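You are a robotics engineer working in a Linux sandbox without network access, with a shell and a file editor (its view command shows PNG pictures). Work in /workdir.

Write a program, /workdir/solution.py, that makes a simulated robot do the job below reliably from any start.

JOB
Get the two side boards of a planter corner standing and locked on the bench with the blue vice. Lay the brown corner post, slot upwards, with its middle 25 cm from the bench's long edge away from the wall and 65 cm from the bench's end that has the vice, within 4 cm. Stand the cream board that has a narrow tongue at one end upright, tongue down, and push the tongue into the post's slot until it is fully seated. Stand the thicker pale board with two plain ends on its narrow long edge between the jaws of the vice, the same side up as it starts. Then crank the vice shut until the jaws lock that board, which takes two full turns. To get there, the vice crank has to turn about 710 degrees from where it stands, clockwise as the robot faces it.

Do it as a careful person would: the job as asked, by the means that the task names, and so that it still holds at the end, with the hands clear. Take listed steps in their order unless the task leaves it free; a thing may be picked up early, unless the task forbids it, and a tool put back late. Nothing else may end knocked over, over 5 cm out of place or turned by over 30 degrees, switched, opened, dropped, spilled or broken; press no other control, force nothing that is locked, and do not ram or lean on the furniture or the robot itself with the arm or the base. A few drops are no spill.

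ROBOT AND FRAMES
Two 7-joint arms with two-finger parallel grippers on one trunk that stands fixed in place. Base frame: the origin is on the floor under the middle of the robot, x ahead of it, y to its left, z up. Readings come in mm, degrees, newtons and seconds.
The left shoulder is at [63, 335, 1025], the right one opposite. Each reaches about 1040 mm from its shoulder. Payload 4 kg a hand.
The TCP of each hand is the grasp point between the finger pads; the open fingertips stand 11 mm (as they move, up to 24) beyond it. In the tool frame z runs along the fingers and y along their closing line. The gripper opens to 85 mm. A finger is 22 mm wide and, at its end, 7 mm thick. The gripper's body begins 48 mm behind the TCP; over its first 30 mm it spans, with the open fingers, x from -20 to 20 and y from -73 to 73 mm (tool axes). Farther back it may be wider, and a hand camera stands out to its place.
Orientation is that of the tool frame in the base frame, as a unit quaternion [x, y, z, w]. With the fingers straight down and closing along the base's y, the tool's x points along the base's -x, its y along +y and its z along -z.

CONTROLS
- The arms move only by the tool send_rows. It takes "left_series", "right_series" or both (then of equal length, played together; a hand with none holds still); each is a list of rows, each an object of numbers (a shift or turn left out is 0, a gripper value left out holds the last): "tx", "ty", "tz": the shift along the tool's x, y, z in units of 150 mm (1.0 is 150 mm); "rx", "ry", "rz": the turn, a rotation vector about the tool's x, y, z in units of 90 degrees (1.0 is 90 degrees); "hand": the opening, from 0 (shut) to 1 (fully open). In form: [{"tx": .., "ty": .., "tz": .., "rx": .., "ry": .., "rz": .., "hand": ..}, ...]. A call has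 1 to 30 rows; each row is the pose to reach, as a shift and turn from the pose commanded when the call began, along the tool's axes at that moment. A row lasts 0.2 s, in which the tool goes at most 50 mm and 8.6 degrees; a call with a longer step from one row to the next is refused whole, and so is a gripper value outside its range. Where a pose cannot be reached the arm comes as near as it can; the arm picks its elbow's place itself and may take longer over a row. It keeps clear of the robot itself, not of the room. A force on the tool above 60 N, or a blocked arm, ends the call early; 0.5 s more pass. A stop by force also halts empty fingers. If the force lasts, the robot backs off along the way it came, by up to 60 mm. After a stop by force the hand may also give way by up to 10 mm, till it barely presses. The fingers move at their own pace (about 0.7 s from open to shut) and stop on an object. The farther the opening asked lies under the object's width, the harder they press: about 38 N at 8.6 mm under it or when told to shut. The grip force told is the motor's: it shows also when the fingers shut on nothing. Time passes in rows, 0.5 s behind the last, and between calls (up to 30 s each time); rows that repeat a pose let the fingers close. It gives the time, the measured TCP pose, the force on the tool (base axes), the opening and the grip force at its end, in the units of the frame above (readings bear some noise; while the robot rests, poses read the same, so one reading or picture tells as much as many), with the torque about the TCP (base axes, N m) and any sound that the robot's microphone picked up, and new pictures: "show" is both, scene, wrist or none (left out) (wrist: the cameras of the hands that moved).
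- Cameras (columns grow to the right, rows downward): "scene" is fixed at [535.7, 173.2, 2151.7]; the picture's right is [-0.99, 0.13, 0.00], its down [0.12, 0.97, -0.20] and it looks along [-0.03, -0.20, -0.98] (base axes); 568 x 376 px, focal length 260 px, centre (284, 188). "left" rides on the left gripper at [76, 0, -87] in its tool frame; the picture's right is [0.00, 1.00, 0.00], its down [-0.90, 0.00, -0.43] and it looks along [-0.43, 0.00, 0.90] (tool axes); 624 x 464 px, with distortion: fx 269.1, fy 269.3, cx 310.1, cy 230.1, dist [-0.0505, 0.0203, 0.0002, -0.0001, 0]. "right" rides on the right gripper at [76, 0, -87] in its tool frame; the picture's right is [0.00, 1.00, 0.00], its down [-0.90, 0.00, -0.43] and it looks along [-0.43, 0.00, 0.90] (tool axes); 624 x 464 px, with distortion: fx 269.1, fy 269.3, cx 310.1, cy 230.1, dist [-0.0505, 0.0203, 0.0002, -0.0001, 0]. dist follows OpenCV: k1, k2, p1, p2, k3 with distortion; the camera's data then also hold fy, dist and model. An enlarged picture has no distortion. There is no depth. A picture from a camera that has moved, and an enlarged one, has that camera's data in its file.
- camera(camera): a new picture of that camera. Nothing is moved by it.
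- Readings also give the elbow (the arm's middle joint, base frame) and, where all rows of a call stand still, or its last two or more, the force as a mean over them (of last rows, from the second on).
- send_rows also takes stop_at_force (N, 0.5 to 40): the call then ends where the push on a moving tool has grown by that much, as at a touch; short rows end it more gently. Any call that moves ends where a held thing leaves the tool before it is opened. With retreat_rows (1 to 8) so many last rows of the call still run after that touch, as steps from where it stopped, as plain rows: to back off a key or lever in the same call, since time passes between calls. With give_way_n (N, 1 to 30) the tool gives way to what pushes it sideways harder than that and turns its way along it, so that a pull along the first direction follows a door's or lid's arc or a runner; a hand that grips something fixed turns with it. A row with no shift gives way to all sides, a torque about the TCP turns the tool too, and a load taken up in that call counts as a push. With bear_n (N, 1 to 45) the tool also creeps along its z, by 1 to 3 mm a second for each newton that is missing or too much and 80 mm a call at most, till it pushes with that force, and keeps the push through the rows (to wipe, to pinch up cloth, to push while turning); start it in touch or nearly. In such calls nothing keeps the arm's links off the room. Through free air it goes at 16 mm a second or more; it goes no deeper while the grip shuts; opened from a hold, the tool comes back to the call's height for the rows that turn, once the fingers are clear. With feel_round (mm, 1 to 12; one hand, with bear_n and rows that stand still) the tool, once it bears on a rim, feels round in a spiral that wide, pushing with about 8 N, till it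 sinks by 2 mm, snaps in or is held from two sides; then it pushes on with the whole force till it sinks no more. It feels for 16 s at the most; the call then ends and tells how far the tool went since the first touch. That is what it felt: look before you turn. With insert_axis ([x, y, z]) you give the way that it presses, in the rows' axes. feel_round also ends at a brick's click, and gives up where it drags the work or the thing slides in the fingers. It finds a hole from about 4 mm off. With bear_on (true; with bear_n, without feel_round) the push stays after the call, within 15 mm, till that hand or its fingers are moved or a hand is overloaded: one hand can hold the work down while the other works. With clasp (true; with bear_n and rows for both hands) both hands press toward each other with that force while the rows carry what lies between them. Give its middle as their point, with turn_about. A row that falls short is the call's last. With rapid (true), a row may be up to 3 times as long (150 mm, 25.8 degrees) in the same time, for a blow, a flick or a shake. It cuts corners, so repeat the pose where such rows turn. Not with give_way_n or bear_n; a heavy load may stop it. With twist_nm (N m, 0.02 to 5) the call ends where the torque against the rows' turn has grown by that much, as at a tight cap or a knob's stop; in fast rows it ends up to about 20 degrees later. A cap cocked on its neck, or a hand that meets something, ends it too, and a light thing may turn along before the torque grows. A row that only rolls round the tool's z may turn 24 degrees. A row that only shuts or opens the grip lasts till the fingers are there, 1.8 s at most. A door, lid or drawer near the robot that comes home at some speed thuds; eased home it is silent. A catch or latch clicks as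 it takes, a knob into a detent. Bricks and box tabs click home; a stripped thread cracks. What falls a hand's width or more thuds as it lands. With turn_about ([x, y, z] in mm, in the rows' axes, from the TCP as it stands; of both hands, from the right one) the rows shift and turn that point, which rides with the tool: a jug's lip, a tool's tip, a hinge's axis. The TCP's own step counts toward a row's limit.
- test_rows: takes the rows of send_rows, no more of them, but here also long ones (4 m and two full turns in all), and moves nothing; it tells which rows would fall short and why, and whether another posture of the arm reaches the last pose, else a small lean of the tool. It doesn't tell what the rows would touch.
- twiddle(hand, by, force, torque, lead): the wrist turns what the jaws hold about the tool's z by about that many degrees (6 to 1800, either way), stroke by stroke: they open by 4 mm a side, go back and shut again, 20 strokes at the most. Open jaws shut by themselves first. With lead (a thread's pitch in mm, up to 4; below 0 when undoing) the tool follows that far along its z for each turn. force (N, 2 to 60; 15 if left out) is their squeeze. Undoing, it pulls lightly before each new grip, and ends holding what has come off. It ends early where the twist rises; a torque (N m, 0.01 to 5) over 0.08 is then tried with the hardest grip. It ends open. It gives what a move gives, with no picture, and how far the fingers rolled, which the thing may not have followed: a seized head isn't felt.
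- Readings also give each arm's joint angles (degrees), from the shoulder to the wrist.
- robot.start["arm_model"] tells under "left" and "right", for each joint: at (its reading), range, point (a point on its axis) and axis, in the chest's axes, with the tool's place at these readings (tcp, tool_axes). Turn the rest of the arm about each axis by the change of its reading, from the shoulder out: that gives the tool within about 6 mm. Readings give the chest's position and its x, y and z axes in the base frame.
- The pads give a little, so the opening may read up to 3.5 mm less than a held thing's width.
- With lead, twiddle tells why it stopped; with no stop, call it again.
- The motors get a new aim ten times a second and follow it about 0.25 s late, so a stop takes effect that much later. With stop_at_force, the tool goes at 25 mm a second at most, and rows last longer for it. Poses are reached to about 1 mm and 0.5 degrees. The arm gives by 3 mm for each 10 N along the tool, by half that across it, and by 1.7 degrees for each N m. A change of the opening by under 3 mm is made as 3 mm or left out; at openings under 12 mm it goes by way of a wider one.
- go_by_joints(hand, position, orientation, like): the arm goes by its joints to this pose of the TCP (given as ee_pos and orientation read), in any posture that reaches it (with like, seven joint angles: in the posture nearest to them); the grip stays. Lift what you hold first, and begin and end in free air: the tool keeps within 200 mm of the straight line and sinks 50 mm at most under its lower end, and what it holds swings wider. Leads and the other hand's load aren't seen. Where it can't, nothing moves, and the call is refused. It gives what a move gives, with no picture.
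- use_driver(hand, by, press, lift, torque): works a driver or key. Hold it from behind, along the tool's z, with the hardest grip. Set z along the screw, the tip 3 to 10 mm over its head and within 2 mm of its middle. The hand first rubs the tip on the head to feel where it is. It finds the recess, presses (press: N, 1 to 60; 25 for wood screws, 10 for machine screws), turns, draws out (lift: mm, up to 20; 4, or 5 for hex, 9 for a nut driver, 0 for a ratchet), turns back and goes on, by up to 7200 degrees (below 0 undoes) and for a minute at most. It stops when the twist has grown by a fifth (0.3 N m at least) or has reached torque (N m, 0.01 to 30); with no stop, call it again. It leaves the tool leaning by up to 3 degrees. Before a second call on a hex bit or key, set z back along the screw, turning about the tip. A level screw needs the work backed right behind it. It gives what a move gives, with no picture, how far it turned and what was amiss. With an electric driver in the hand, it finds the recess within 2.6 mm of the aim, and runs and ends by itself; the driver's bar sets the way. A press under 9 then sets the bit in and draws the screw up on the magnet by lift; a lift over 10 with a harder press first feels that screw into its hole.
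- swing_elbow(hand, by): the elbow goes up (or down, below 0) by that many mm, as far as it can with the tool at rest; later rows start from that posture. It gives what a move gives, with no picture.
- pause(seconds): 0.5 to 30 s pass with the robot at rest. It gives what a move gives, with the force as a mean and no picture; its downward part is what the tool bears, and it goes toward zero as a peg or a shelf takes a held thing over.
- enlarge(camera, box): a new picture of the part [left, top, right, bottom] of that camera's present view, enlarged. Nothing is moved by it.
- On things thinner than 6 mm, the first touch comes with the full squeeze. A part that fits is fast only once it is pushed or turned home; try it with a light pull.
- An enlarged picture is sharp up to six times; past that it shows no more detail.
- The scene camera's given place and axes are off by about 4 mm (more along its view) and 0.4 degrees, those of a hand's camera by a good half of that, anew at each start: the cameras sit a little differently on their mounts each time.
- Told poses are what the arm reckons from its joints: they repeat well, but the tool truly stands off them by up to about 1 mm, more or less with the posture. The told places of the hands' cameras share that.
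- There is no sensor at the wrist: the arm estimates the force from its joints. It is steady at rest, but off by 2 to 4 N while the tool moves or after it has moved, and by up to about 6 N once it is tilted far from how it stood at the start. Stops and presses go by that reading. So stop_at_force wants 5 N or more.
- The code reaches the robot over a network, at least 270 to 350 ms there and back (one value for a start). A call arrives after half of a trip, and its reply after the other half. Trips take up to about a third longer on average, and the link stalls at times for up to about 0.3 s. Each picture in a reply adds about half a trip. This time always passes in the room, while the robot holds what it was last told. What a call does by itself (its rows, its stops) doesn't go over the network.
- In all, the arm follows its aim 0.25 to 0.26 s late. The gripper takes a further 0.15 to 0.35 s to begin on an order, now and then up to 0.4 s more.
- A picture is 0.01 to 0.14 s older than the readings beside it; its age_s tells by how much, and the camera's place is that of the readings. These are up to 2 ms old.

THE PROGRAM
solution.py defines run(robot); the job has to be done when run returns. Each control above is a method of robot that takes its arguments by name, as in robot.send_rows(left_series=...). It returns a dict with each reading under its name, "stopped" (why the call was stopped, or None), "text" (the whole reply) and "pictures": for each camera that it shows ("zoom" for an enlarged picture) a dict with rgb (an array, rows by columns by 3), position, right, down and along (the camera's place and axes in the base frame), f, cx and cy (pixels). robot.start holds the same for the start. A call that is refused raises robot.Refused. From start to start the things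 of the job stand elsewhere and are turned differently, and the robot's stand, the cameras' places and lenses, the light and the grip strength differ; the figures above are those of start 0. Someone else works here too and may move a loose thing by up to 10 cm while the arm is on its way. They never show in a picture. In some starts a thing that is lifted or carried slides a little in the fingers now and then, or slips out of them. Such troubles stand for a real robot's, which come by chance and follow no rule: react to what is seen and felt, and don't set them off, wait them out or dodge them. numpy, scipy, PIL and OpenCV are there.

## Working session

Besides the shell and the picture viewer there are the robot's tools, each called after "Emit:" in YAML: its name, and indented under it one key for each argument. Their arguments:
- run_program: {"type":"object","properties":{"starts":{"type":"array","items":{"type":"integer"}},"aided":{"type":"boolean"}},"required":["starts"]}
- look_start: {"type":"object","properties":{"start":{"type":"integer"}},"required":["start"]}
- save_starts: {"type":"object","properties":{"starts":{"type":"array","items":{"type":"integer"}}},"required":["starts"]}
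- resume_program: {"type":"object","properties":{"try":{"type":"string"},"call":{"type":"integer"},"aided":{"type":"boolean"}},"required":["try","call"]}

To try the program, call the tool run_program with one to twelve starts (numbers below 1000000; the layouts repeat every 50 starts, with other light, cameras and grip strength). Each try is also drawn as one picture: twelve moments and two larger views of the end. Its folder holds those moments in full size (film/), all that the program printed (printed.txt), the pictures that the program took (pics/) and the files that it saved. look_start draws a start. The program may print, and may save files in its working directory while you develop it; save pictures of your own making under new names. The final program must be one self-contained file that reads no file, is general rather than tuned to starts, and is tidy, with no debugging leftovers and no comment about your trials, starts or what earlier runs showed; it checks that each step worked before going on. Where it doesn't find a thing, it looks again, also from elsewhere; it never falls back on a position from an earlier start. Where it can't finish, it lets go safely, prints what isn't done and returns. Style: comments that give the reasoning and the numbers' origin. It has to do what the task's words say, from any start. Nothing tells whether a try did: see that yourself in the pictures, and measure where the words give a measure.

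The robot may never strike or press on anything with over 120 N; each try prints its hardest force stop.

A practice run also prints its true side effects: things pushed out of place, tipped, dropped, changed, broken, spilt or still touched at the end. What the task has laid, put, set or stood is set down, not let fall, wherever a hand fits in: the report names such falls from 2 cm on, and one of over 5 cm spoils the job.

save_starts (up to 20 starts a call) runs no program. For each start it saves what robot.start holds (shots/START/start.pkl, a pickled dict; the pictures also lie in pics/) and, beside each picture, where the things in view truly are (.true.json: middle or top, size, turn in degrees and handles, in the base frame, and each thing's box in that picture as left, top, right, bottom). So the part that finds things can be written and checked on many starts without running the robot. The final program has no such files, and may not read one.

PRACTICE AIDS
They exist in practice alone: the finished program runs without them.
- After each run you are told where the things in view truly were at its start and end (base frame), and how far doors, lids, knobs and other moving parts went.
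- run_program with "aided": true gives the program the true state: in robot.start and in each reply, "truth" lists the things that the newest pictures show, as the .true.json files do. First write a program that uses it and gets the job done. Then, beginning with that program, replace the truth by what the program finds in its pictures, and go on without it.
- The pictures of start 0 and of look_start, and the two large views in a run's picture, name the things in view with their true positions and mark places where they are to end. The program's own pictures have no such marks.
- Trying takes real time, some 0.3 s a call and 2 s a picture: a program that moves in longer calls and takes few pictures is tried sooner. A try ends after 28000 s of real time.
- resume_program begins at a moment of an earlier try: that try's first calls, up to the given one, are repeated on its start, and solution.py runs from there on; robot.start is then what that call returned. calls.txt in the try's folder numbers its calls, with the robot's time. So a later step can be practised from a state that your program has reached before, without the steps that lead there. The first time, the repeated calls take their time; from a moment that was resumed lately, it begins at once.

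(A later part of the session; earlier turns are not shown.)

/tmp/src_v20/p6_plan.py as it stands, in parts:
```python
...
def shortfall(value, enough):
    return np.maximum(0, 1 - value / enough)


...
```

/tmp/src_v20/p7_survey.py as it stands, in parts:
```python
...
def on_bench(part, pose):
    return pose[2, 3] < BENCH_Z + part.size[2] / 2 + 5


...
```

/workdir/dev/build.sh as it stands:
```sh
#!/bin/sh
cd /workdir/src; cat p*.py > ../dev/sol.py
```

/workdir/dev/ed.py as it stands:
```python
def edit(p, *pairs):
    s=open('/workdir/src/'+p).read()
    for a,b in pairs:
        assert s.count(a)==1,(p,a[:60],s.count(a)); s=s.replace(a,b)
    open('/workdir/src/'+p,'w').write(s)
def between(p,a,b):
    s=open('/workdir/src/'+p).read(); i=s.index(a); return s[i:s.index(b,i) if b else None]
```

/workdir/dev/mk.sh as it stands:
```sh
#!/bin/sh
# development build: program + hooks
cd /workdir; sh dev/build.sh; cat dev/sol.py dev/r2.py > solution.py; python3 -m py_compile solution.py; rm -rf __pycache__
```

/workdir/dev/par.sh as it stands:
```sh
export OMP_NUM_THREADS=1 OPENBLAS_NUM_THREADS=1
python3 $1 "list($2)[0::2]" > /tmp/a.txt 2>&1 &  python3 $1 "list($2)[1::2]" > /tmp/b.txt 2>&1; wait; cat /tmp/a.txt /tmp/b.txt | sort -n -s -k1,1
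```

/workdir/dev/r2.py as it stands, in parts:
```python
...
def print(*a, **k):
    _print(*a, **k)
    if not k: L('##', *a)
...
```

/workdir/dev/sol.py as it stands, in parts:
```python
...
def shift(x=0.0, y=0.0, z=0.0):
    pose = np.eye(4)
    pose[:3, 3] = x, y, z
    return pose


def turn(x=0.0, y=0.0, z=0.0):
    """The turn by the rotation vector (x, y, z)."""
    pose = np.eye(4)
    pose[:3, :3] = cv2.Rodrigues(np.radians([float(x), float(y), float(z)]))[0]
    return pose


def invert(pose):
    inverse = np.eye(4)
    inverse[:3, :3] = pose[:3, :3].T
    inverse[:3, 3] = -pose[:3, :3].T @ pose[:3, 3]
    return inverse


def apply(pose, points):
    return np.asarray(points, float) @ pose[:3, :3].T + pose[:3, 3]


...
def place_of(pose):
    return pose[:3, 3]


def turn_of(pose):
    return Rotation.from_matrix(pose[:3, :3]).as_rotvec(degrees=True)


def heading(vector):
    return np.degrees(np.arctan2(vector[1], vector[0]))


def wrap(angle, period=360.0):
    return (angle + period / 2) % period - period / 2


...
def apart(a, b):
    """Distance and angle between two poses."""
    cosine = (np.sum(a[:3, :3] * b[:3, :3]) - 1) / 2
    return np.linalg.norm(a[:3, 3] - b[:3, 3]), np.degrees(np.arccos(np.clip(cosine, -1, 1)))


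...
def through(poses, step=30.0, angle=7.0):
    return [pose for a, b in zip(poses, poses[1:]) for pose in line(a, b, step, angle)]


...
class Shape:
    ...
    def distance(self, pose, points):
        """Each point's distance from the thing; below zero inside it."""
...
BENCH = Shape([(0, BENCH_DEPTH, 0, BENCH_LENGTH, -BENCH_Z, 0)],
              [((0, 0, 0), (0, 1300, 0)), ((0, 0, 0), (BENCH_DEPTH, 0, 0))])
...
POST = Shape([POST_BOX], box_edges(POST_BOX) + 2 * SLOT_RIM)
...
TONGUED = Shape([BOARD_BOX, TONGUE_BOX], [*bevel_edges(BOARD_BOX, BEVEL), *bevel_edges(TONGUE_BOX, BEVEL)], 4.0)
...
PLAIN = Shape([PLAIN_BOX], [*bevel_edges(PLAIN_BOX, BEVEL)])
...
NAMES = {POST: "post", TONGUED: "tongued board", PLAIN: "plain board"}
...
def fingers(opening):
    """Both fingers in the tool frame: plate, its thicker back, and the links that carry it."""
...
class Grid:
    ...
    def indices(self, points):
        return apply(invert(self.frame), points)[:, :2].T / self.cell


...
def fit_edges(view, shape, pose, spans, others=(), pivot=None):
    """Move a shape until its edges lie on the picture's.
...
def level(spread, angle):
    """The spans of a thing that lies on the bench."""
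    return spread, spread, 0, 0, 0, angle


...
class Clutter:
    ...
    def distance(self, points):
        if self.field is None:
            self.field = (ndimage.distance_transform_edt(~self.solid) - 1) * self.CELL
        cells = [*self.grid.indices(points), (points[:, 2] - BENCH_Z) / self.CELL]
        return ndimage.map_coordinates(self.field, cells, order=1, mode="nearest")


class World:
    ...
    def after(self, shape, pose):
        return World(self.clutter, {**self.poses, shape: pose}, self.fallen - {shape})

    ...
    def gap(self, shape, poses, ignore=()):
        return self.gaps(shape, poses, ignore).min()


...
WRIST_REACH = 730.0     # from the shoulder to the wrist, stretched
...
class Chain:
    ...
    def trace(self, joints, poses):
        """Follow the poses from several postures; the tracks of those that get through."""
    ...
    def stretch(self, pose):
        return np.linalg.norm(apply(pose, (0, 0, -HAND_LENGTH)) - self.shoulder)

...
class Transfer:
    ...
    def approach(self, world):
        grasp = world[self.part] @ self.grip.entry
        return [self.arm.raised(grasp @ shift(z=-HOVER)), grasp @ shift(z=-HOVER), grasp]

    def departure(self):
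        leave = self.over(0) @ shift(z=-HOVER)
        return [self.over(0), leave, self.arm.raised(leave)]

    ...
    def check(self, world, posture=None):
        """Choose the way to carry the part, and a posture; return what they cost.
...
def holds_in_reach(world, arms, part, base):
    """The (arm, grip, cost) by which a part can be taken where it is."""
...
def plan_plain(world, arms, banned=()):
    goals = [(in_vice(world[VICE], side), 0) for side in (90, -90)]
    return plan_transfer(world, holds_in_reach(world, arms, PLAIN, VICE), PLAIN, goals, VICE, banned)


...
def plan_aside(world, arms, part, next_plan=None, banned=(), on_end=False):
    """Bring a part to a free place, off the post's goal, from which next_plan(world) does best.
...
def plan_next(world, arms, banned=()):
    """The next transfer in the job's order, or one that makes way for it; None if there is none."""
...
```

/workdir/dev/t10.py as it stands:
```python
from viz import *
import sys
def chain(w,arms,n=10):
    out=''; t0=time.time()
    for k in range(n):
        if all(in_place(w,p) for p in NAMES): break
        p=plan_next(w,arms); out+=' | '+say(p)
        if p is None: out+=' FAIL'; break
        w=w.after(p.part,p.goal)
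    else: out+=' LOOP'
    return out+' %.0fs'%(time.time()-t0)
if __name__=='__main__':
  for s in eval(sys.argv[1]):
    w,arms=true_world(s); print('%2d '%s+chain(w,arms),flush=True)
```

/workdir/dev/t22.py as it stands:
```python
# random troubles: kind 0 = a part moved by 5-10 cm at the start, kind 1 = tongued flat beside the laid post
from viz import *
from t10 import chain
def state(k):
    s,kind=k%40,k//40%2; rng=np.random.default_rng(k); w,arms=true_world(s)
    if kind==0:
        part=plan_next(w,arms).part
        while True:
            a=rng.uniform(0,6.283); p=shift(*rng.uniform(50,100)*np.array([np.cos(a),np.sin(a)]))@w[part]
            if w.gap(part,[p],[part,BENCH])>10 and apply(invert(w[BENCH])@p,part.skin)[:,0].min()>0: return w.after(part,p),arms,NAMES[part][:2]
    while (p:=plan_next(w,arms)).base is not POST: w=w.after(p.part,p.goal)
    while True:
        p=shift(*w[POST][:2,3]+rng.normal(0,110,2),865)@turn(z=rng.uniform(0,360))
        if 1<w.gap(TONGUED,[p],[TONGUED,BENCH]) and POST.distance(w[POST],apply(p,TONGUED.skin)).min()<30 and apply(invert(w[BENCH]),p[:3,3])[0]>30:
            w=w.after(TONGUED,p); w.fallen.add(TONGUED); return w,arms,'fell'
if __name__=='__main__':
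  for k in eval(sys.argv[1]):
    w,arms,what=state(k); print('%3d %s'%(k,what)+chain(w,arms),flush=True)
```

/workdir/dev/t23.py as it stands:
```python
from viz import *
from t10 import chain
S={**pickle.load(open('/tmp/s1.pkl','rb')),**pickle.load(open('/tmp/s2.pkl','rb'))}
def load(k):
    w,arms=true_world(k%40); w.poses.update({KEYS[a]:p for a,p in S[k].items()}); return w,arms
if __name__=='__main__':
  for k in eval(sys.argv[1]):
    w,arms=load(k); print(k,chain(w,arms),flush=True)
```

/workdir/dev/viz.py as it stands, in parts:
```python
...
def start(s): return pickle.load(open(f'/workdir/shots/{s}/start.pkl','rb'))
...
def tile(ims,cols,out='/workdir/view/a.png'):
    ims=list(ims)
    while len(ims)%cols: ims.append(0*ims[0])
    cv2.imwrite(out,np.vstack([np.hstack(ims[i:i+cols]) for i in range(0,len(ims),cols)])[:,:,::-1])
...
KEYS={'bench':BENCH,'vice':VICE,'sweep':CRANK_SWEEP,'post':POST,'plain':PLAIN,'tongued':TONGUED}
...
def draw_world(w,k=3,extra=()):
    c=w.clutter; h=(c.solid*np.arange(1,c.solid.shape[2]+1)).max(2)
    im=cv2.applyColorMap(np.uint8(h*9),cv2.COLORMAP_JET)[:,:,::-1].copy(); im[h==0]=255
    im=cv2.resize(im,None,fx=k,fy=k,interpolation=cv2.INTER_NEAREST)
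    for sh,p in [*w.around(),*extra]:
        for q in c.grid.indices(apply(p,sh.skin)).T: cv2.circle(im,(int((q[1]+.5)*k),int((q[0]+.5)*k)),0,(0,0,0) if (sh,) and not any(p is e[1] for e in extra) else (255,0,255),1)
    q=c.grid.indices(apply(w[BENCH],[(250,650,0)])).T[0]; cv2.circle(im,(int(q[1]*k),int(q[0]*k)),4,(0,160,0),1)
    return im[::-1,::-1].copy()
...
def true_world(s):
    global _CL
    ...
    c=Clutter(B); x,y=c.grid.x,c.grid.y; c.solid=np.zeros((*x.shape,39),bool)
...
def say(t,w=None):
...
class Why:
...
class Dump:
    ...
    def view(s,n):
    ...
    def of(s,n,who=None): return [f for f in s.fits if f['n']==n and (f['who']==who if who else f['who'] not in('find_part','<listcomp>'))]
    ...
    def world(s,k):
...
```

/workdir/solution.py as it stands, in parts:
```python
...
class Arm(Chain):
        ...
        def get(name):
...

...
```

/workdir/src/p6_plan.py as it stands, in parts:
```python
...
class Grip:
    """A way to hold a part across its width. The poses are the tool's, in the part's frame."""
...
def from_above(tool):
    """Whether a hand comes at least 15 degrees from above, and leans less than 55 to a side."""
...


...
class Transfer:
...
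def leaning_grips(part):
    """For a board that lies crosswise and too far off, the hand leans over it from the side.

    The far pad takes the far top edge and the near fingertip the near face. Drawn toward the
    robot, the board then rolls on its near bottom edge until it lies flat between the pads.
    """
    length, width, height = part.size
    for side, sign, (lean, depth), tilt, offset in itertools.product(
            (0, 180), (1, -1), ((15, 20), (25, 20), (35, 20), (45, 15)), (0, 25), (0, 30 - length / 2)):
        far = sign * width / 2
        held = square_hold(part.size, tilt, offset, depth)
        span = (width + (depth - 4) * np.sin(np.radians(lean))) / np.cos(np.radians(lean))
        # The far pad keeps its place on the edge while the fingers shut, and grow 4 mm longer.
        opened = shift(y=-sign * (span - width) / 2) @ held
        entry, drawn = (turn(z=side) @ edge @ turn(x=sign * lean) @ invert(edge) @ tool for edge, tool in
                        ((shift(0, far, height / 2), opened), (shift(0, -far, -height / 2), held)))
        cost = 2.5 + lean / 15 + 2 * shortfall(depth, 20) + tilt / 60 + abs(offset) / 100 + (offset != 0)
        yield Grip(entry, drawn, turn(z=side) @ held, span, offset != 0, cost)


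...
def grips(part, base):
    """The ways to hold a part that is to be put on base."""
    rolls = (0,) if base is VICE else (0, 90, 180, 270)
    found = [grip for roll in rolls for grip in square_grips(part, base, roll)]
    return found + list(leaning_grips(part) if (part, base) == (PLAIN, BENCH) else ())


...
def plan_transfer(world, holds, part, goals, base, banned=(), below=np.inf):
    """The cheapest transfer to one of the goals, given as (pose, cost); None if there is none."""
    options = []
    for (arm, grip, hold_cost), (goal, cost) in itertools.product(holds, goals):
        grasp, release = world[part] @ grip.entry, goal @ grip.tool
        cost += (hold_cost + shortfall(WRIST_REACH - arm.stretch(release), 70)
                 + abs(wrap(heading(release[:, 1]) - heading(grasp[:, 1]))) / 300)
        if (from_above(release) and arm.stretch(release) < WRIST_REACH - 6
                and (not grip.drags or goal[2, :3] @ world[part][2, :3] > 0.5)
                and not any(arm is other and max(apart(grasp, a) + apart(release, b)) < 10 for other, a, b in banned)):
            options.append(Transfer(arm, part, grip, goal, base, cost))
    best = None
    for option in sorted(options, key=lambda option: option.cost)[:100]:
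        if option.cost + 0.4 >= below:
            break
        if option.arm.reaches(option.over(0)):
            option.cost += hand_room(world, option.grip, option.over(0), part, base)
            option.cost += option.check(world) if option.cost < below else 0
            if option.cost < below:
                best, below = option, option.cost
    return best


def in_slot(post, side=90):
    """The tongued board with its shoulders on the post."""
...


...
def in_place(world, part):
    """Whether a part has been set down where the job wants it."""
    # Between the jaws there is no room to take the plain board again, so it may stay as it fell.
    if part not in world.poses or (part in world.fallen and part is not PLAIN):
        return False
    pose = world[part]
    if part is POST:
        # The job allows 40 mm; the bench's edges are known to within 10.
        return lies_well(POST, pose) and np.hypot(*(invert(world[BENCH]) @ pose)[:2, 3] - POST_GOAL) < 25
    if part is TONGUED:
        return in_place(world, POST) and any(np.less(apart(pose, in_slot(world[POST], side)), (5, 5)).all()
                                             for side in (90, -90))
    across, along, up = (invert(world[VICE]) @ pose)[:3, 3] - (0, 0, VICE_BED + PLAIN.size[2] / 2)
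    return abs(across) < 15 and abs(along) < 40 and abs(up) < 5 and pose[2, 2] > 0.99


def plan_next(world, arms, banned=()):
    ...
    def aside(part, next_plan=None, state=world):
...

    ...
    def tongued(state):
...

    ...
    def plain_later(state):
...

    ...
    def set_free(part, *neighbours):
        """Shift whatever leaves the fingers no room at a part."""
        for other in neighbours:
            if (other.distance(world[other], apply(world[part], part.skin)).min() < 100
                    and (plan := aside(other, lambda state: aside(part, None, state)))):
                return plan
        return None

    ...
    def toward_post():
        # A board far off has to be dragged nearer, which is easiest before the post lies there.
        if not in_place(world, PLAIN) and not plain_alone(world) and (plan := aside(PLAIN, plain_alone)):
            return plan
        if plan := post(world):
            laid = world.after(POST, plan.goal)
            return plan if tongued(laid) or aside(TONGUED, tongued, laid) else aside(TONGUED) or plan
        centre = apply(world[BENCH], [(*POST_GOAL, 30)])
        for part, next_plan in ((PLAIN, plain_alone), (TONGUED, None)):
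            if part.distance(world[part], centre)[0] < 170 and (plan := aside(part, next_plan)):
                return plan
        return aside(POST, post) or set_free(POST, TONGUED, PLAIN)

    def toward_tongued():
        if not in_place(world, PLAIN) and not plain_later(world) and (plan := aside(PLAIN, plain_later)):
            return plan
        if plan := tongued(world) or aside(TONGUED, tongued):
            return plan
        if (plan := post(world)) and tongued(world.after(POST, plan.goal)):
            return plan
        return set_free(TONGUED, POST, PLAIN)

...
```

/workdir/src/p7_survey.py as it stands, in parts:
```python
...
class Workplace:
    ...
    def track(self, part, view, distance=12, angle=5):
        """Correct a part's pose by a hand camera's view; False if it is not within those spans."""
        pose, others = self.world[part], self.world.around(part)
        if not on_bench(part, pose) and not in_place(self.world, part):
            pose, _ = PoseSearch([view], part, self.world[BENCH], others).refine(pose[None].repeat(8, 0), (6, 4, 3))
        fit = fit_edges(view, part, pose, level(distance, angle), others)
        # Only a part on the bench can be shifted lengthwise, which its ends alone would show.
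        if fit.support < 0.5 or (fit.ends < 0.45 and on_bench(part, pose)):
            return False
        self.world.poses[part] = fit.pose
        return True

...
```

View /workdir/view/a.png

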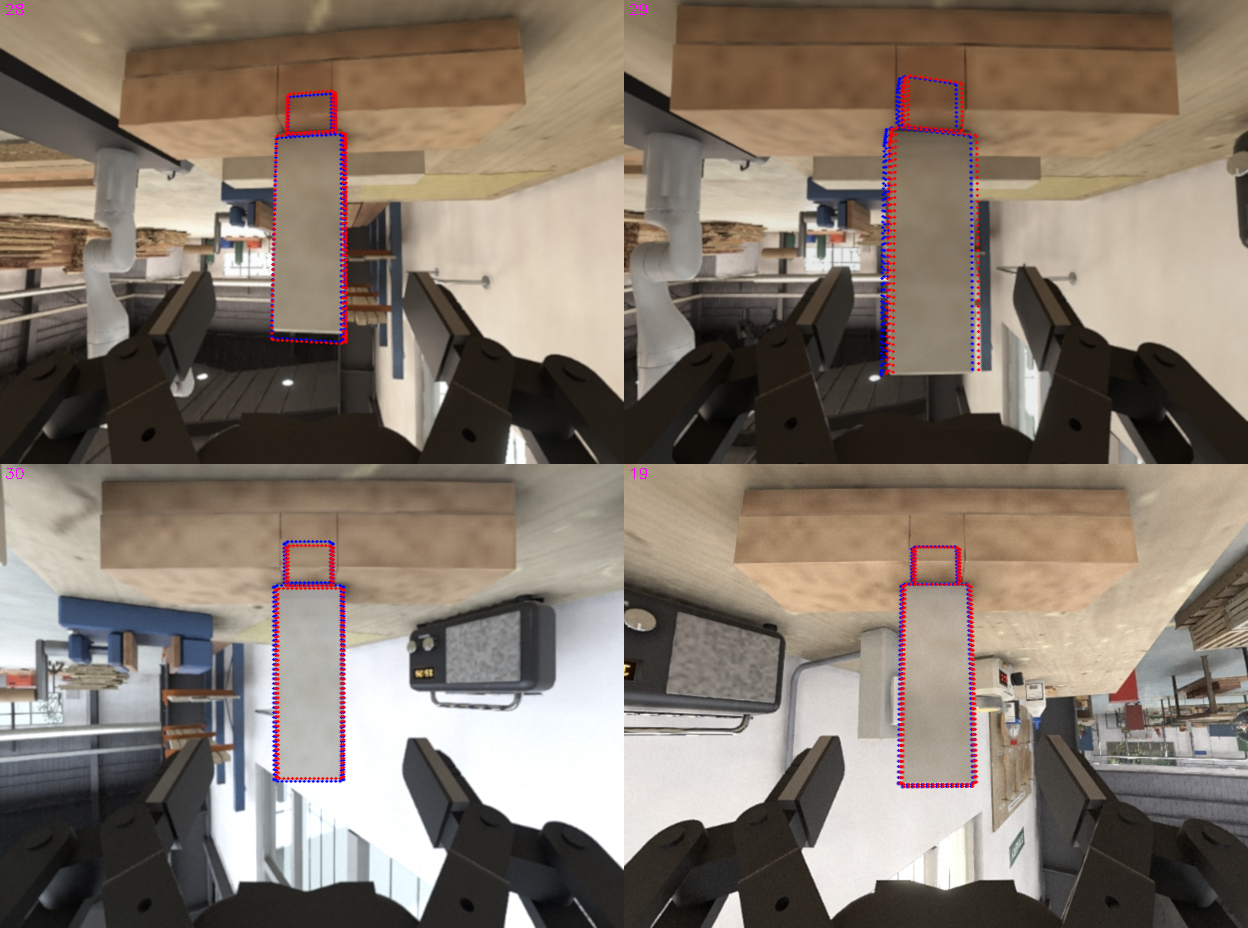

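```bash
cd /workdir/dev; cat > t24.py <<'E'
from viz import *
for run,k,n in (('023_start18',3,22),('023_start20',1,10),('023_start20',3,21)):
    D=Dump(run); w,arms=D.world(k)
    p=plan_next(w,arms); print(run,say(p),p.posture)
    tool=D.view(n).tool
    arm=p.arm
    ap=p.approach(w)
    print(place_of(ap[0]),place_of(ap[1]),place_of(tool), 'goal',place_of(p.goal),heading(p.goal[:,0]),heading(w[TONGUED][:,0]))
    tr=arm.trace(p.posture[None],through(ap[:2],50,15)); j=tr[0,-1]; print(j)
    tr=arm.trace(p.posture[None],through(ap+p.carry+p.departure(),50,15))
    print(tr[0,::3] if len(tr) else 'none')
    w2=w.after(TONGUED,D.of(n,'track')[0]['out'])
    with Why(): print(p.check(w2,j))
    with Why(): print(p.check(w,j))
E
python3 t24.py; grep -n "def check" sol.py;  grep -n "def best_posture" sol.py
```

```text
023_start18 tobL1.7 t0 h0 [ -67.9   -2.1   20.8   81.9    1.    75.1 -135.9]
[  63.9  760.1 1220. ] [ 63.9 760.1 985.9] [ 64.6 759.8 986.4] goal [ 63.9 760.1 865. ] 44.75701922934204 -135.24298077065797
[ -73.1   20.2   22.8   94.5   -8.3   67.  -126.8]
[[ -68.6    0.9   21.8   85.8   -0.7   73.4 -134.3]
 [ -71.8   14.3   23.1   93.5   -6.5   68.4 -128.6]
 [ -74.3   25.3   21.6  101.9  -11.1   54.8 -124.4]
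 [ -75.6   25.7   19.7  102.5  -10.5   53.6 -118. ]
 [ -79.3   25.4   14.5  102.3   -7.7   53.2 -100. ]
 [ -83.    25.2    9.3  102.2   -4.9   53.   -81.9]
 [ -86.7   25.2    4.1  102.    -2.2   52.9  -63.8]
 [ -90.4   25.3   -1.   101.8    0.6   52.8  -45.6]
 [ -94.1   25.6   -6.2  101.7    3.4   52.9  -27.5]
 [ -97.8   26.   -11.4  101.5    6.2   53.1   -9.5]
 [-101.4   26.5  -16.6  101.4    9.2   53.4    8.5]
 [-105.1   27.3  -21.9  101.3   12.3   53.8   26.4]
 [-105.4   30.2  -22.7  103.6   14.9   49.2   30.9]
 [-107.9   22.   -25.6   93.1   10.1   67.2   35.2]
 [-113.9    6.3  -27.3   87.7    3.6   71.7   41.6]]
inf
{'trace0.4:7': 1, 'best_posture:1043': 1, 'check:1174': 1}
0.22715219364651668
{'best_posture ok': 1, 'check ok': 1}
023_start20 tobL2.1 t15 h0 [ -53.2    9.8   33.9   70.4   -8.3   76.6 -129.5]
[ 154.4  829.5 1220. ] [154.4 829.5 984.3] [154.2 829.5 983.7] goal [129.1 811.6 865. ] 35.169075064391116 -144.8309249356089
[ -58.    40.5   32.4   65.3   -8.9   88.9 -128.7]
[[ -54.1   14.7   34.    70.8   -8.4   78.9 -129. ]
 [ -56.9   33.2   33.    68.2   -8.8   85.9 -128.4]
 [ -57.9   42.2   31.8   76.4   -9.7   76.4 -127.6]
 [ -57.7   40.6   30.7   80.3   -7.5   72.4 -122. ]
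 [ -57.2   37.    26.7   85.8   -1.6   64.9 -107. ]
 [ -58.2   33.1   22.3   91.8    3.6   57.   -91.6]
 [ -61.3   29.4   17.1   97.7    7.7   49.1  -74.8]
 [ -67.2   26.2   10.6  102.6    9.9   42.1  -55.6]
 [ -76.2   24.1    2.2  105.8    9.5   37.   -33.2]
 [ -87.8   23.7   -8.1  106.9    7.    34.7   -8.1]
 [ -99.6   25.4  -18.9  105.8    4.8   36.    17. ]
 [-108.9   28.8  -28.4  102.5    4.8   40.6   39.5]
 [-110.3   32.9  -29.8  103.3    6.7   37.9   45.8]
 [-117.9   22.7  -34.6   96.5    1.2   54.9   50.7]
 [-118.3    9.7  -35.7   86.4    1.4   66.6   48.4]]
inf
{'trace0.4:7': 1, 'best_posture:1043': 1, 'check:1174': 1}
0.29555971584642377
{'best_posture ok': 1, 'check ok': 1}
023_start20 tobL1.8 t0 h0 [ -44.1    3.6   30.5   76.6   -3.    75.3 -141.8]
[ 208.8  775.  1220. ] [208.8 775.  985.9] [208.9 774.8 986.5] goal [208.8 775.  865. ] 36.060603385852325 -143.93939661414768
[ -51.8   26.    30.1   87.   -13.5   70.6 -132.1]
[[ -45.4    6.8   31.1   80.2   -5.2   74.1 -139.9]
 [ -50.1   20.3   30.9   86.6  -11.6   71.1 -133.8]
 [ -52.9   30.7   28.5   94.4  -16.5   59.1 -129.5]
 [ -54.2   30.9   26.5   95.   -15.7   57.8 -123.3]
 [ -57.6   30.3   21.1   94.8  -12.5   57.2 -105.4]
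 [ -61.1   29.9   15.8   94.7   -9.3   56.7  -87.5]
 [ -64.7   29.7   10.5   94.5   -6.2   56.4  -69.6]
 [ -68.2   29.6    5.2   94.4   -3.1   56.2  -51.6]
 [ -71.8   29.6   -0.1   94.2    0.1   56.2  -33.7]
 [ -75.3   29.9   -5.4   94.     3.3   56.2  -15.8]
 [ -78.8   30.3  -10.7   93.9    6.5   56.4    2.1]
 [ -82.3   30.9  -16.1   93.8    9.8   56.8   20. ]
 [ -83.    33.5  -17.2   96.    11.9   52.3   25.1]
 [ -84.2   26.1  -19.1   85.7    8.8   69.7   27.8]
 [ -88.2   11.4  -20.8   81.6    5.    72.7   31.4]]
0.2505377731970328
{'best_posture ok': 1, 'check ok': 1}
0.2508651575163856
{'best_posture ok': 1, 'check ok': 1}
1140:    def check(self, world, posture=None):
1038:def best_posture(arm, world, waypoints, postures=None):
```

```bash
cd /workdir/dev; cat > /tmp/e.py <<'E'
import sys; sys.path.insert(0,'/workdir/dev')
from ed import *
edit('p6_plan.py',
("""        cost += (hold_cost + shortfall(WRIST_REACH - arm.stretch(release), 70)
                 + abs(wrap(heading(release[:, 1]) - heading(grasp[:, 1]))) / 300)
        if (from_above(release) and arm.stretch(release) < WRIST_REACH - 6
""","""        swing = abs(wrap(heading(release[:, 1]) - heading(grasp[:, 1])))
        cost += hold_cost + shortfall(WRIST_REACH - arm.stretch(release), 70) + swing / 300
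        # Near half a turn, the least correction would send the wrist round the other way.
        if (swing < 172 and from_above(release) and arm.stretch(release) < WRIST_REACH - 6
"""),
("""np.less(apart(pose, in_slot(world[POST], side)), (5, 5)).all()""","""np.less(apart(pose, in_slot(world[POST], side)), (8, 6)).all()"""))
edit('p7_survey.py',
("""        if not on_bench(part, pose) and not in_place(self.world, part):
            pose, _ =""","""        if part is not POST and in_place(self.world, part):
            # Slot and jaws fix the place better than one picture does; it only has to be there.
            return fit_edges(view, part, pose, level(6, 3), others).support > 0.45
        if not on_bench(part, pose):
            pose, _ ="""),
("""(fit.ends < 0.45 and on_bench(part, pose))""","""(fit.ends < 0.3 and on_bench(part, pose))"""))
E
python3 /tmp/e.py; sh build.sh; cat > t26.py <<'E'
from t23 import *
from t22 import state
ims=[]
for k in (43,44,69):
    w,arms=load(k); ims.append(draw_world(w,3))
    print(k,[(NAMES[p][:2],(invert(w[BENCH])@w[p])[:2,3].round(),round(heading(w[p][:,0]))) for p in NAMES],(invert(w[BENCH])@shift(*arms[0].shoulder))[:2,3],(invert(w[BENCH])@shift(*arms[1].shoulder))[:2,3])
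for k in (10,31):
    w,arms,_=state(k); ims.append(draw_world(w,3))
    print(k,[(NAMES[p][:2],(invert(w[BENCH])@w[p])[:2,3].round(),round(heading(w[p][:,0]))) for p in NAMES],(invert(w[BENCH])@shift(*arms[0].shoulder))[:2,3])
tile(ims,3)
E
python3 t26.py
```

```text
43 [('po', array([250., 650.]), -30), ('to', array([404., 670.]), -54), ('pl', array([ 66., 856.]), 76)] [-445.   879.9] [-445.2  219.9]
44 [('po', array([250., 650.]), -60), ('to', array([393., 687.]), -107), ('pl', array([131., 474.]), 121)] [-394.8  779.8] [-395.   119.8]
69 [('po', array([250., 650.]), 15), ('to', array([435., 604.]), 7), ('pl', array([ 94., 481.]), -70)] [-394.8  830.1] [-395.   170.1]
10 [('po', array([124., 467.]), -32), ('to', array([ 47., 834.]), 76), ('pl', array([410., 645.]), -148)] [-394.9  830.2]
31 [('po', array([223., 521.]), -150), ('to', array([308., 749.]), -89), ('pl', array([466., 540.]), 114)] [-394.9  829.9]
```

View /workdir/view/a.png

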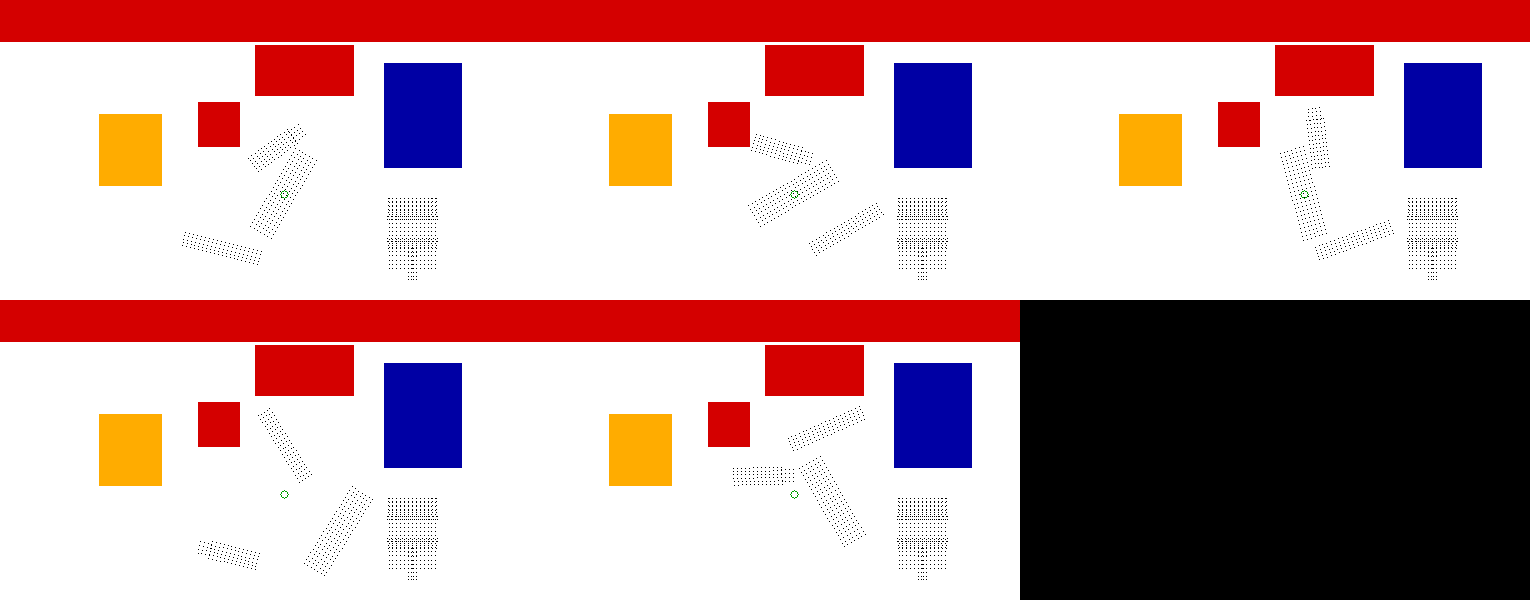

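```bash
cd /workdir/dev; cat > t27.py <<'E'
from t23 import *
from t22 import state
for k in (10,31):
    w,arms,_=state(k)
    for part in NAMES:
        H=list(holds_in_reach(w,arms,part,BENCH))
        print(k,NAMES[part],len(H),sorted((round(c,1),a.side,g.drags,g.drawn is not g.entry) for a,g,c in H)[:6])
        t=time.time()
        with Why(): print(say(plan_aside(w,arms,part)),time.time()-t)
E
python3 t27.py; grep -n "return np.inf\|room_cost(" sol.py
```

```text
10 post 73 [(np.float64(0.0), 'L', False, False), (np.float64(0.0), 'L', False, False), (np.float64(0.0), 'R', False, False), (np.float64(0.0), 'R', False, False), (np.float64(0.2), 'L', False, False), (np.float64(0.2), 'L', False, False)]
pobR0.2 t0 h0 0.4949674606323242
{'room_cost ok': 148, 'best_posture ok': 2, 'check ok': 1}
10 tongued board 73 [(np.float64(0.3), 'L', False, False), (np.float64(0.3), 'L', False, False), (np.float64(0.5), 'L', False, False), (np.float64(0.5), 'L', False, False), (np.float64(0.5), 'L', False, False), (np.float64(0.5), 'L', False, False)]
tobL0.8 t0 h0 0.5963094234466553
{'room_cost ok': 155, 'room_cost:1241': 7, 'best_posture ok': 2, 'check ok': 1}
10 plain board 37 [(np.float64(1.2), 'L', False, False), (np.float64(1.5), 'R', False, False), (np.float64(2.4), 'L', np.True_, False), (np.float64(2.4), 'R', np.True_, False), (np.float64(2.7), 'L', np.True_, False), (np.float64(2.8), 'L', np.True_, False)]
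plbR5.2 t-45 h0 27.684067010879517
{'room_cost ok': 535, 'best_posture ok': 185, 'check:1174': 171, 'check:1156': 49, 'best_posture:1043': 47, 'trace0.8:4': 12, 'trace0.2:4': 11, 'room_cost:1241': 7, 'check ok': 7, 'trace0.3:4': 6, 'trace0.9:5': 6, 'trace0.8:6': 5}
31 post 57 [(np.float64(0.2), 'R', False, False), (np.float64(0.2), 'R', False, False), (np.float64(0.4), 'L', False, False), (np.float64(0.4), 'L', False, False), (np.float64(0.5), 'L', False, False), (np.float64(0.5), 'R', False, False)]
pobR0.4 t-15 h0 0.72544264793396
{'room_cost ok': 118, 'best_posture ok': 4, 'check ok': 2}
31 tongued board 19 [(np.float64(1.6), 'L', False, False), (np.float64(1.6), 'L', False, False), (np.float64(1.7), 'L', np.False_, False), (np.float64(1.7), 'L', np.False_, False), (np.float64(1.8), 'L', False, False), (np.float64(1.8), 'L', False, False)]
- 12.387064218521118
{'room_cost ok': 1927, 'best_posture:1043': 938, 'check:1156': 938, 'trace0.2:4': 487, 'trace0.3:4': 451, 'room_cost:1241': 26, 'room_cost:1242': 13}
31 plain board 4 [(np.float64(4.6), 'L', np.True_, False), (np.float64(6.8), 'R', False, True), (np.float64(6.8), 'R', False, True), (np.float64(7.6), 'L', np.True_, True)]
- 3.814526319503784
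{'room_cost ok': 41, 'room_cost:1241': 18, 'room_cost:1242': 11, 'check:1156': 7, 'best_posture:1043': 6, 'best_posture ok': 3, 'check:1174': 3, 'trace0.8:4': 2, 'trace0.6:4': 2, 'best_posture:1050': 1, 'trace0.5:': 1, 'trace0.6:': 1}
1034:def room_cost(gap, least):
1043:        return np.inf, None
1050:    return np.inf, None
1156:            return np.inf       # a quick test that weeds out most options
1160:                return np.inf
1241:    return (room_cost(world.gap(HAND, [tool], touched[:1]), 8)
1242:            + room_cost(world.gap(fingers(grip.opening), [tool], touched), 3))
1316:        cost = room_cost(world.gap(POST, [goal], [POST, BENCH]) - 8, 4)
1506:        cost = (room_cost(world.gap(HAND, circle), 10) + room_cost(world.gap(fingers(OPEN), circle), 5)
```

```bash
cd /workdir/dev; cat > t28.py <<'E'
# a board is pushed away from the robot (+-70 deg) as the hand first comes for it; k<40 tongued, else plain
from viz import *
from t10 import chain
import os
def state(k):
    s=k%40; part=(TONGUED,PLAIN)[k//40%2]; rng=np.random.default_rng(k); w,arms=true_world(s)
    f='/tmp/st28_%d.pkl'%k
    if os.path.exists(f):
        w.poses.update({KEYS[a]:p for a,p in pickle.load(open(f,'rb')).items()}); return w,arms
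    g='/tmp/chain_%d.pkl'%s
    if not os.path.exists(g):
        steps=[]; v=w
        while not all(in_place(v,p) for p in NAMES):
            p=plan_next(v,arms); steps.append((NAMES[p.part],p.goal)); v=v.after(p.part,p.goal)
        pickle.dump(steps,open(g,'wb'))
    for name,goal in pickle.load(open(g,'rb')):
        q=[a for a in NAMES if NAMES[a]==name][0]
        if q is part: break
        w=w.after(q,goal)
    for n in range(1000):
        a=np.radians(heading(w[part][:2,3]-arms[0].shoulder[:2])+rng.uniform(-70,70)*(1+n/200)); p=shift(*rng.uniform(50,100)*np.array([np.cos(a),np.sin(a)]))@w[part]
        if w.gap(part,[p],[part,BENCH])>10 and apply(invert(w[BENCH])@p,part.skin)[:,0].min()>0: break
    w=w.after(part,p); pickle.dump({a:w[KEYS[a]] for a in ('post','plain','tongued')},open(f,'wb')); return w,arms
if __name__=='__main__':
  for k in eval(sys.argv[1]):
    w,arms=state(k); print('%3d'%k+chain(w,arms),flush=True)
E
(sh par.sh t28.py 'range(80)' > /tmp/mc.txt 2>&1 &); sleep 570; cat /tmp/a.txt /tmp/b.txt | wc -l
```

```text
27
```

```bash
sleep 575; cat /tmp/a.txt /tmp/b.txt | wc -l
```

```text
72
```

```bash
sleep 575; cat /tmp/a.txt /tmp/b.txt | wc -l;  cat /tmp/a.txt /tmp/b.txt | grep "FAIL\|LOOP\|rror" | sort -n | cut -c1-200
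```

```text
80
  2 | - FAIL 4s
 16 | - FAIL 221s
 31 | pobL8.8 t-15 h0 | - FAIL 565s
 34 | - FAIL 4s
 37 | - FAIL 3s
 42 | pobL6.4 t15 h0 | toSL1.5 t35 h97 | - FAIL 3s
 44 | toSL1.0 t35 h140 | - FAIL 23s
```

```bash
cd /workdir/dev; cat > t26.py <<'E'
from t28 import *
ims=[]
for k in eval(sys.argv[1]):
    w,arms=state(k); part=(TONGUED,PLAIN)[k//40%2]; im=draw_world(w,3)[:,100:]; im=cv2.copyMakeBorder(im,0,110,0,0,cv2.BORDER_CONSTANT,value=(230,230,230))
    for a in arms:
        q=w.clutter.grid.indices(a.shoulder[None]).T[0]; cv2.circle(im,(int(510-q[1]*3-100),int(300-q[0]*3)),4,(0,0,0),-1)
    cv2.putText(im,str(k),(4,60),0,.7,(0,0,0),2); ims.append(im)
    H=list(holds_in_reach(w,arms,part,BENCH))
    print(k,NAMES[part],[apply(invert(w[part]),a.shoulder)[:2].round() for a in arms],len(H),sorted((float(round(c,1)),a.side,bool(g.drags),g.drawn is not g.entry) for a,g,c in H)[:4])
tile(ims,4)
E
python3 t26.py "2,16,31,34,37,42,44"; sort -n /tmp/mc.txt | awk '{print $1, $NF}' | tr '\n' ' '
```

```text
2 tongued board [array([-274., -713.]), array([ 366., -873.])] 0 []
16 tongued board [array([-61., 706.]), array([-721.,  695.])] 10 [(2.1, 'L', False, False), (2.1, 'L', False, False), (2.4, 'L', False, False), (2.4, 'L', False, False)]
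31 tongued board [array([ -20., -691.]), array([ 640., -703.])] 32 [(1.0, 'L', False, False), (1.0, 'L', False, False), (1.3, 'L', False, False), (1.3, 'L', False, False)]
34 tongued board [array([ -82., -719.]), array([  351., -1217.])] 0 []
37 tongued board [array([149., 732.]), array([-497.,  870.])] 0 []
42 plain board [array([293., 931.]), array([-366.,  920.])] 0 []
44 plain board [array([619., 588.]), array([ 53., 928.])] 4 [(3.9, 'L', True, False), (4.0, 'L', True, False), (4.0, 'L', True, False), (8.9, 'R', True, True)]
0 2s 1 3s 2 4s 3 52s 4 9s 5 8s 6 1s 7 2s 8 2s 9 1s 10 1s 11 2s 12 2s 13 1s 14 18s 15 3s 16 221s 17 8s 18 6s 19 72s 20 12s 21 1s 22 14s 23 12s 24 24s 25 2s 26 1s 27 7s 28 2s 29 1s 30 10s 31 565s 32 5s 33 1s 34 4s 35 15s 36 6s 37 3s 38 14s 39 13s 40 0s 41 7s 42 3s 43 17s 44 23s 45 0s 46 9s 47 7s 48 0s 49 10s 50 8s 51 8s 52 7s 53 0s 54 84s 55 21s 56 13s 57 9s 58 1s 59 1s 60 1s 61 6s 62 1s 63 19s 64 7s 65 7s 66 0s 67 4s 68 5s 69 8s 70 7s 71 2s 72 11s 73 8s 74 6s 75 7s 76 60s 77 25s 78 5s 79 2s 
```

View /workdir/view/a.png

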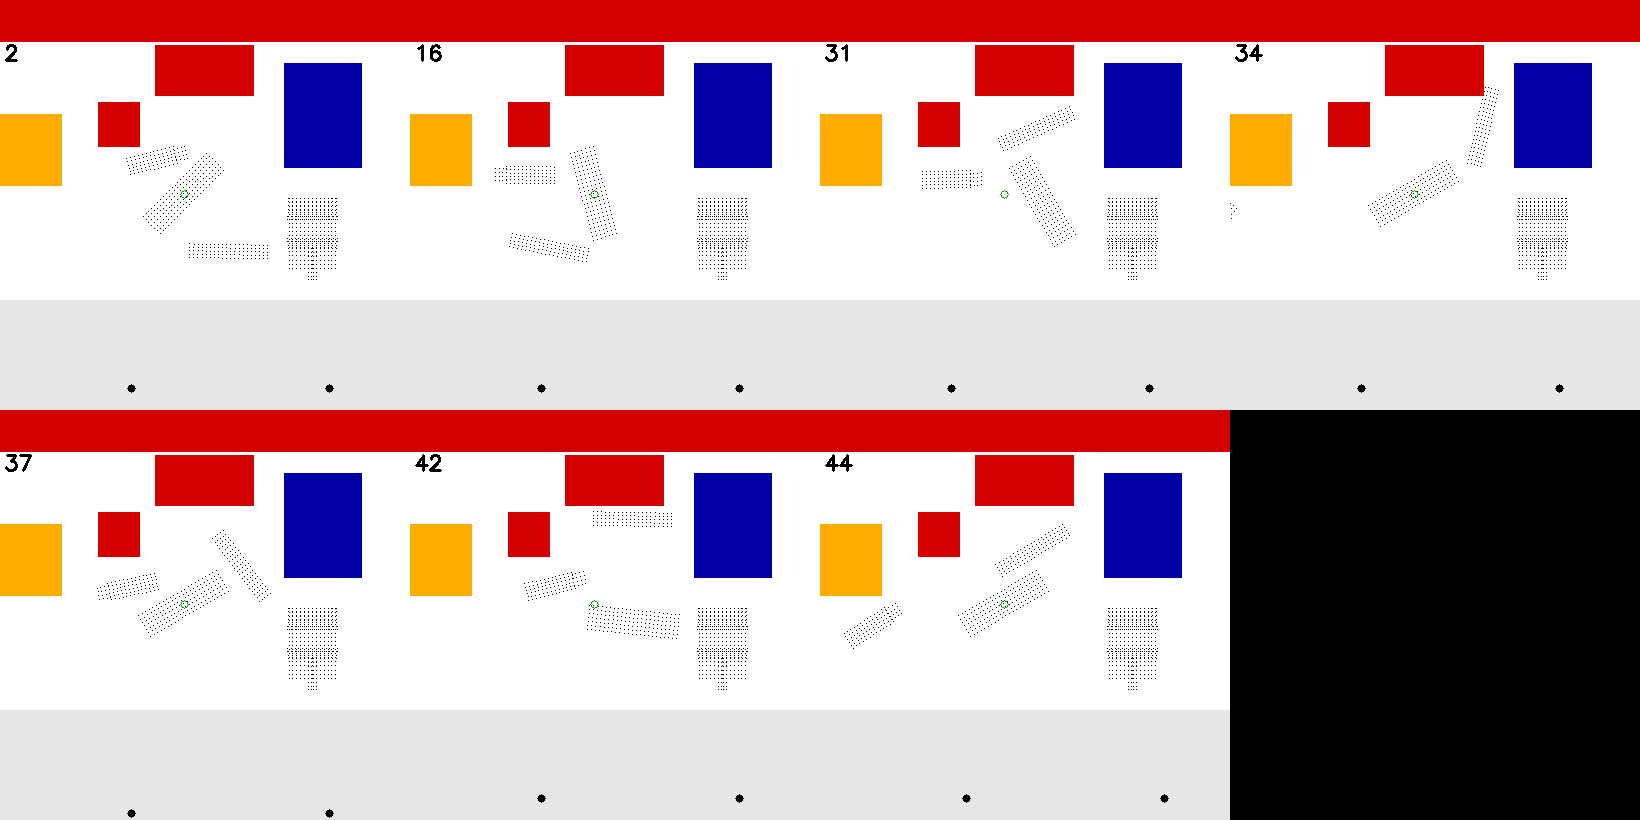

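```bash
cd /workdir/dev; cat > /tmp/e.py <<'E'
import sys; sys.path.insert(0,'/workdir/dev')
from ed import *
edit('p6_plan.py',
("""    length, width, height = part.size
    for side, sign, (lean, depth), tilt, offset in itertools.product(
            (0, 180), (1, -1), ((15, 20), (25, 20), (35, 20), (45, 15)), (0, 25), (0, 30 - length / 2)):
        far = sign * width / 2
""","""    length, width, height = part.size
    # The more the hand leans, the less deep it may grip before its near finger meets the bench.
    if part is PLAIN:
        rolls, leans, offsets = (0,), ((15, 20), (25, 20), (35, 20), (45, 15)), (0, 30 - length / 2)
    else:
        rolls, leans, offsets = (0, 180), ((6, 18), (12, 12)), (0,)
    for roll, side, sign, (lean, depth), tilt, offset in itertools.product(
            rolls, (0, 180), (1, -1), leans, (0, 25), offsets):
        far, frame = sign * width / 2, turn(x=roll) @ turn(z=side)
"""),
("""        entry, drawn = (turn(z=side) @ edge @""","""        entry, drawn = (frame @ edge @"""),
("""        yield Grip(entry, drawn, turn(z=side) @ held,""","""        yield Grip(entry, drawn, frame @ held,"""),
("""if (part, base) == (PLAIN, BENCH) else ())""","""if base is BENCH and part is not POST else ())"""),
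("""            if (other.distance(world[other], apply(world[part], part.skin)).min() < 100
                    and (plan := aside(other, lambda state: aside(part, None, state)))):
                return plan
""","""            if other.distance(world[other], apply(world[part], part.skin)).min() < 100:
                plan = aside(other, lambda state: aside(part, None, state))
                if plan and aside(part, None, world.after(other, plan.goal)):
                    return plan
"""),
("""            return plan if tongued(laid) or aside(TONGUED, tongued, laid) else aside(TONGUED) or plan
""","""            if tongued(laid) or aside(TONGUED, tongued, laid):
                return plan
            return aside(TONGUED, lambda state: tongued(state.after(POST, laid[POST]))) or plan
"""),
("""        if not in_place(world, PLAIN) and not plain_later(world) and (plan := aside(PLAIN, plain_later)):
            return plan
""","""        if not in_place(world, PLAIN) and not plain_later(world):
            if plan := aside(PLAIN, plain_later) or set_free(PLAIN, POST):
                return plan
"""))
E
python3 /tmp/e.py; sh build.sh; cat > /tmp/q.py <<'E'
import sys; sys.path.insert(0,'/workdir/dev')
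from viz import *
for g in leaning_grips(TONGUED):
    if g.entry[2,2]<0 and g.entry[0,0]>0 and g.entry[2,1]>0:
        lo=lambda T,o: round(apply(T,fingers(o).skin)[:,2].min()+15,1)
        print(round(g.cost,1),g.opening,round(g.width),'lowest',lo(g.entry,g.opening),lo(g.entry,round(g.width)),lo(g.drawn,56), 'gap to board',TONGUED.distance(np.eye(4),apply(g.entry,fingers(g.opening).skin)).min().round(1))
E
python3 /tmp/q.py; timeout 560 sh par.sh t28.py '[2,16,34,31,37,44]'
```

```text
3.1 76 58 lowest 9.8 5.7 11.2 gap to board 9.1
3.5 76 58 lowest 9.3 5.7 11.2 gap to board 9.2
4.1 77 59 lowest 8.4 5.2 16.2 gap to board 9.2
4.5 77 59 lowest 7.8 5.1 16.2 gap to board 9.1
  2 | tobL7.0 t0 l12 h0 | toSL1.3 t35 h140 | plVR0.5 t0 h45 5s
 16 | tobL5.6 t25 l6 h0 | toSL0.8 t35 h138 | plVR1.3 t30 h60 16s
 31 | pobL8.8 t-15 h0 | pobL0.8 t-15 h0 | plbL7.3 t-30 l-35 h2 | pobL4.5 t-15 h0 | tobL4.2 t0 l-6 h0 | toSL1.3 t35 h140 | plVR1.2 t-15 h45 154s
 34 | tobL4.9 t25 l-6 h0 | toSL1.1 t35 h143 | plVR3.8 t45 h0 5s
 37 | tobL7.8 t0 l12 h59 | toSL1.2 t35 h141 | plVR1.9 t45 h60 13s
 44 | pobL0.5 t15 h0 | pobL5.4 t15 h0 | pobL0.5 t15 h0 | pobL5.4 t15 h0 | pobL0.5 t15 h0 | pobL5.4 t15 h0 | pobL0.5 t15 h0 | pobL5.4 t15 h0 | pobL0.5 t15 h0 | pobL5.4 t15 h0 LOOP 250s
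```

```bash
cd /workdir/dev; cat > t27.py <<'E'
from t28 import *
w,arms=state(44)
p=plan_next(w,arms); w=w.after(p.part,p.goal); print(say(p))
alone=lambda s: plan_plain(s.after(POST,shift(z=-1000)),arms)
print('alone',say(alone(w)))
with Why(): q=plan_aside(w,arms,PLAIN); print(say(q))
with Why(): r=plan_aside(w,arms,PLAIN,alone); print(say(r))
print(say(alone(w.after(PLAIN,q.goal))), place_of(invert(w[PLAIN])@q.goal), turn_of(invert(w[PLAIN])@q.goal))
tile([draw_world(w,3,[(PLAIN,q.goal)])],1)
E
python3 t27.py
```

```text
pobL0.5 t15 h0
alone plVL2.2 t-45 h45
plbL3.5 t-45 h30
{'room_cost ok': 56, 'room_cost:1246': 7, 'best_posture ok': 6, 'check ok': 3, 'room_cost:1247': 1}
plbL3.3 t-45 h60
{'room_cost ok': 228, 'best_posture ok': 28, 'check ok': 14, 'room_cost:1246': 7, 'room_cost:1247': 1, 'trace0.6:7': 1, 'best_posture:1043': 1, 'check:1156': 1}
plVR1.2 t-15 h45 [-23.  223.8   0. ] [ 0.  0. 60.]
```

View /workdir/view/a.png

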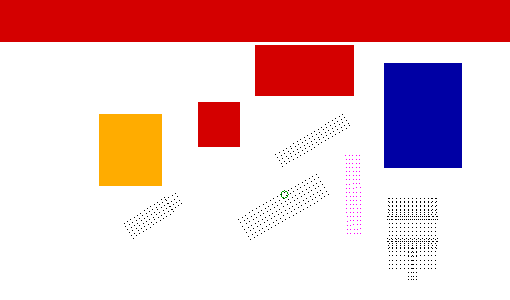

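```bash
cd /workdir/dev; cat > /tmp/e.py <<'E'
import sys; sys.path.insert(0,'/workdir/dev')
from ed import *
edit('p6_plan.py',
("""            if tongued(laid) or aside(TONGUED, tongued, laid):
                return plan
            return aside(TONGUED, lambda state: tongued(state.after(POST, laid[POST]))) or plan
""","""            # A board that the post would shut in has to go first.
            for part, next_plan in ((TONGUED, tongued), (PLAIN, plain_later)):
                if not (in_place(world, part) or next_plan(laid) or aside(part, next_plan, laid)):
                    if first := aside(part, lambda state: next_plan(state.after(POST, laid[POST]))):
                        return first
            return plan
"""))
E
python3 /tmp/e.py; sh build.sh; export OMP_NUM_THREADS=1 OPENBLAS_NUM_THREADS=1; (timeout 560 python3 t28.py '[44,31]' > /tmp/a.txt & timeout 560 python3 t23.py '[69,44,43]' > /tmp/b.txt; wait); cat /tmp/a.txt /tmp/b.txt
```

```text
 44 | pobL0.5 t15 h0 | plbL3.3 t-45 h60 | pobL1.4 t15 h0 | toSL0.9 t35 h140 | plVR0.6 t0 h45 82s
 31 | pobL8.8 t-15 h0 | pobL0.8 t-15 h0 | plbL7.3 t-30 l-35 h2 | pobL4.5 t-15 h0 | tobL4.2 t0 l-6 h0 | toSL1.3 t35 h140 | plVR1.2 t-15 h45 145s
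69  | pobL0.9 t15 h0 | tobL4.3 t45 h60 | pobL1.1 t15 h0 | toSL0.6 t35 h135 | plVR0.7 t0 h30 65s
44  | - FAIL 5s
43  | - FAIL 183s
```

```bash
cd /workdir; sh dev/mk.sh; cat > dev/x1.py <<'E'

_grips = grips
def grips(part, base):
    g = _grips(part, base)
    if (part, base) == (TONGUED, BENCH):
        return [replace(x, cost=x.cost - 4 - (2 if abs(x.entry[2, 1]) > .15 and _S.get('steep') else 0)) if x.drawn is not x.entry else x for x in g]
    return g
_run2 = run
def run(robot):
    _S['steep'] = [t for t in robot.start['truth'] if t['name'] == 'tenoned rail'][0]['centre'][0] < 400
    _run2(robot)
E
cat dev/x1.py >> solution.py
```

```text
(no output)
```

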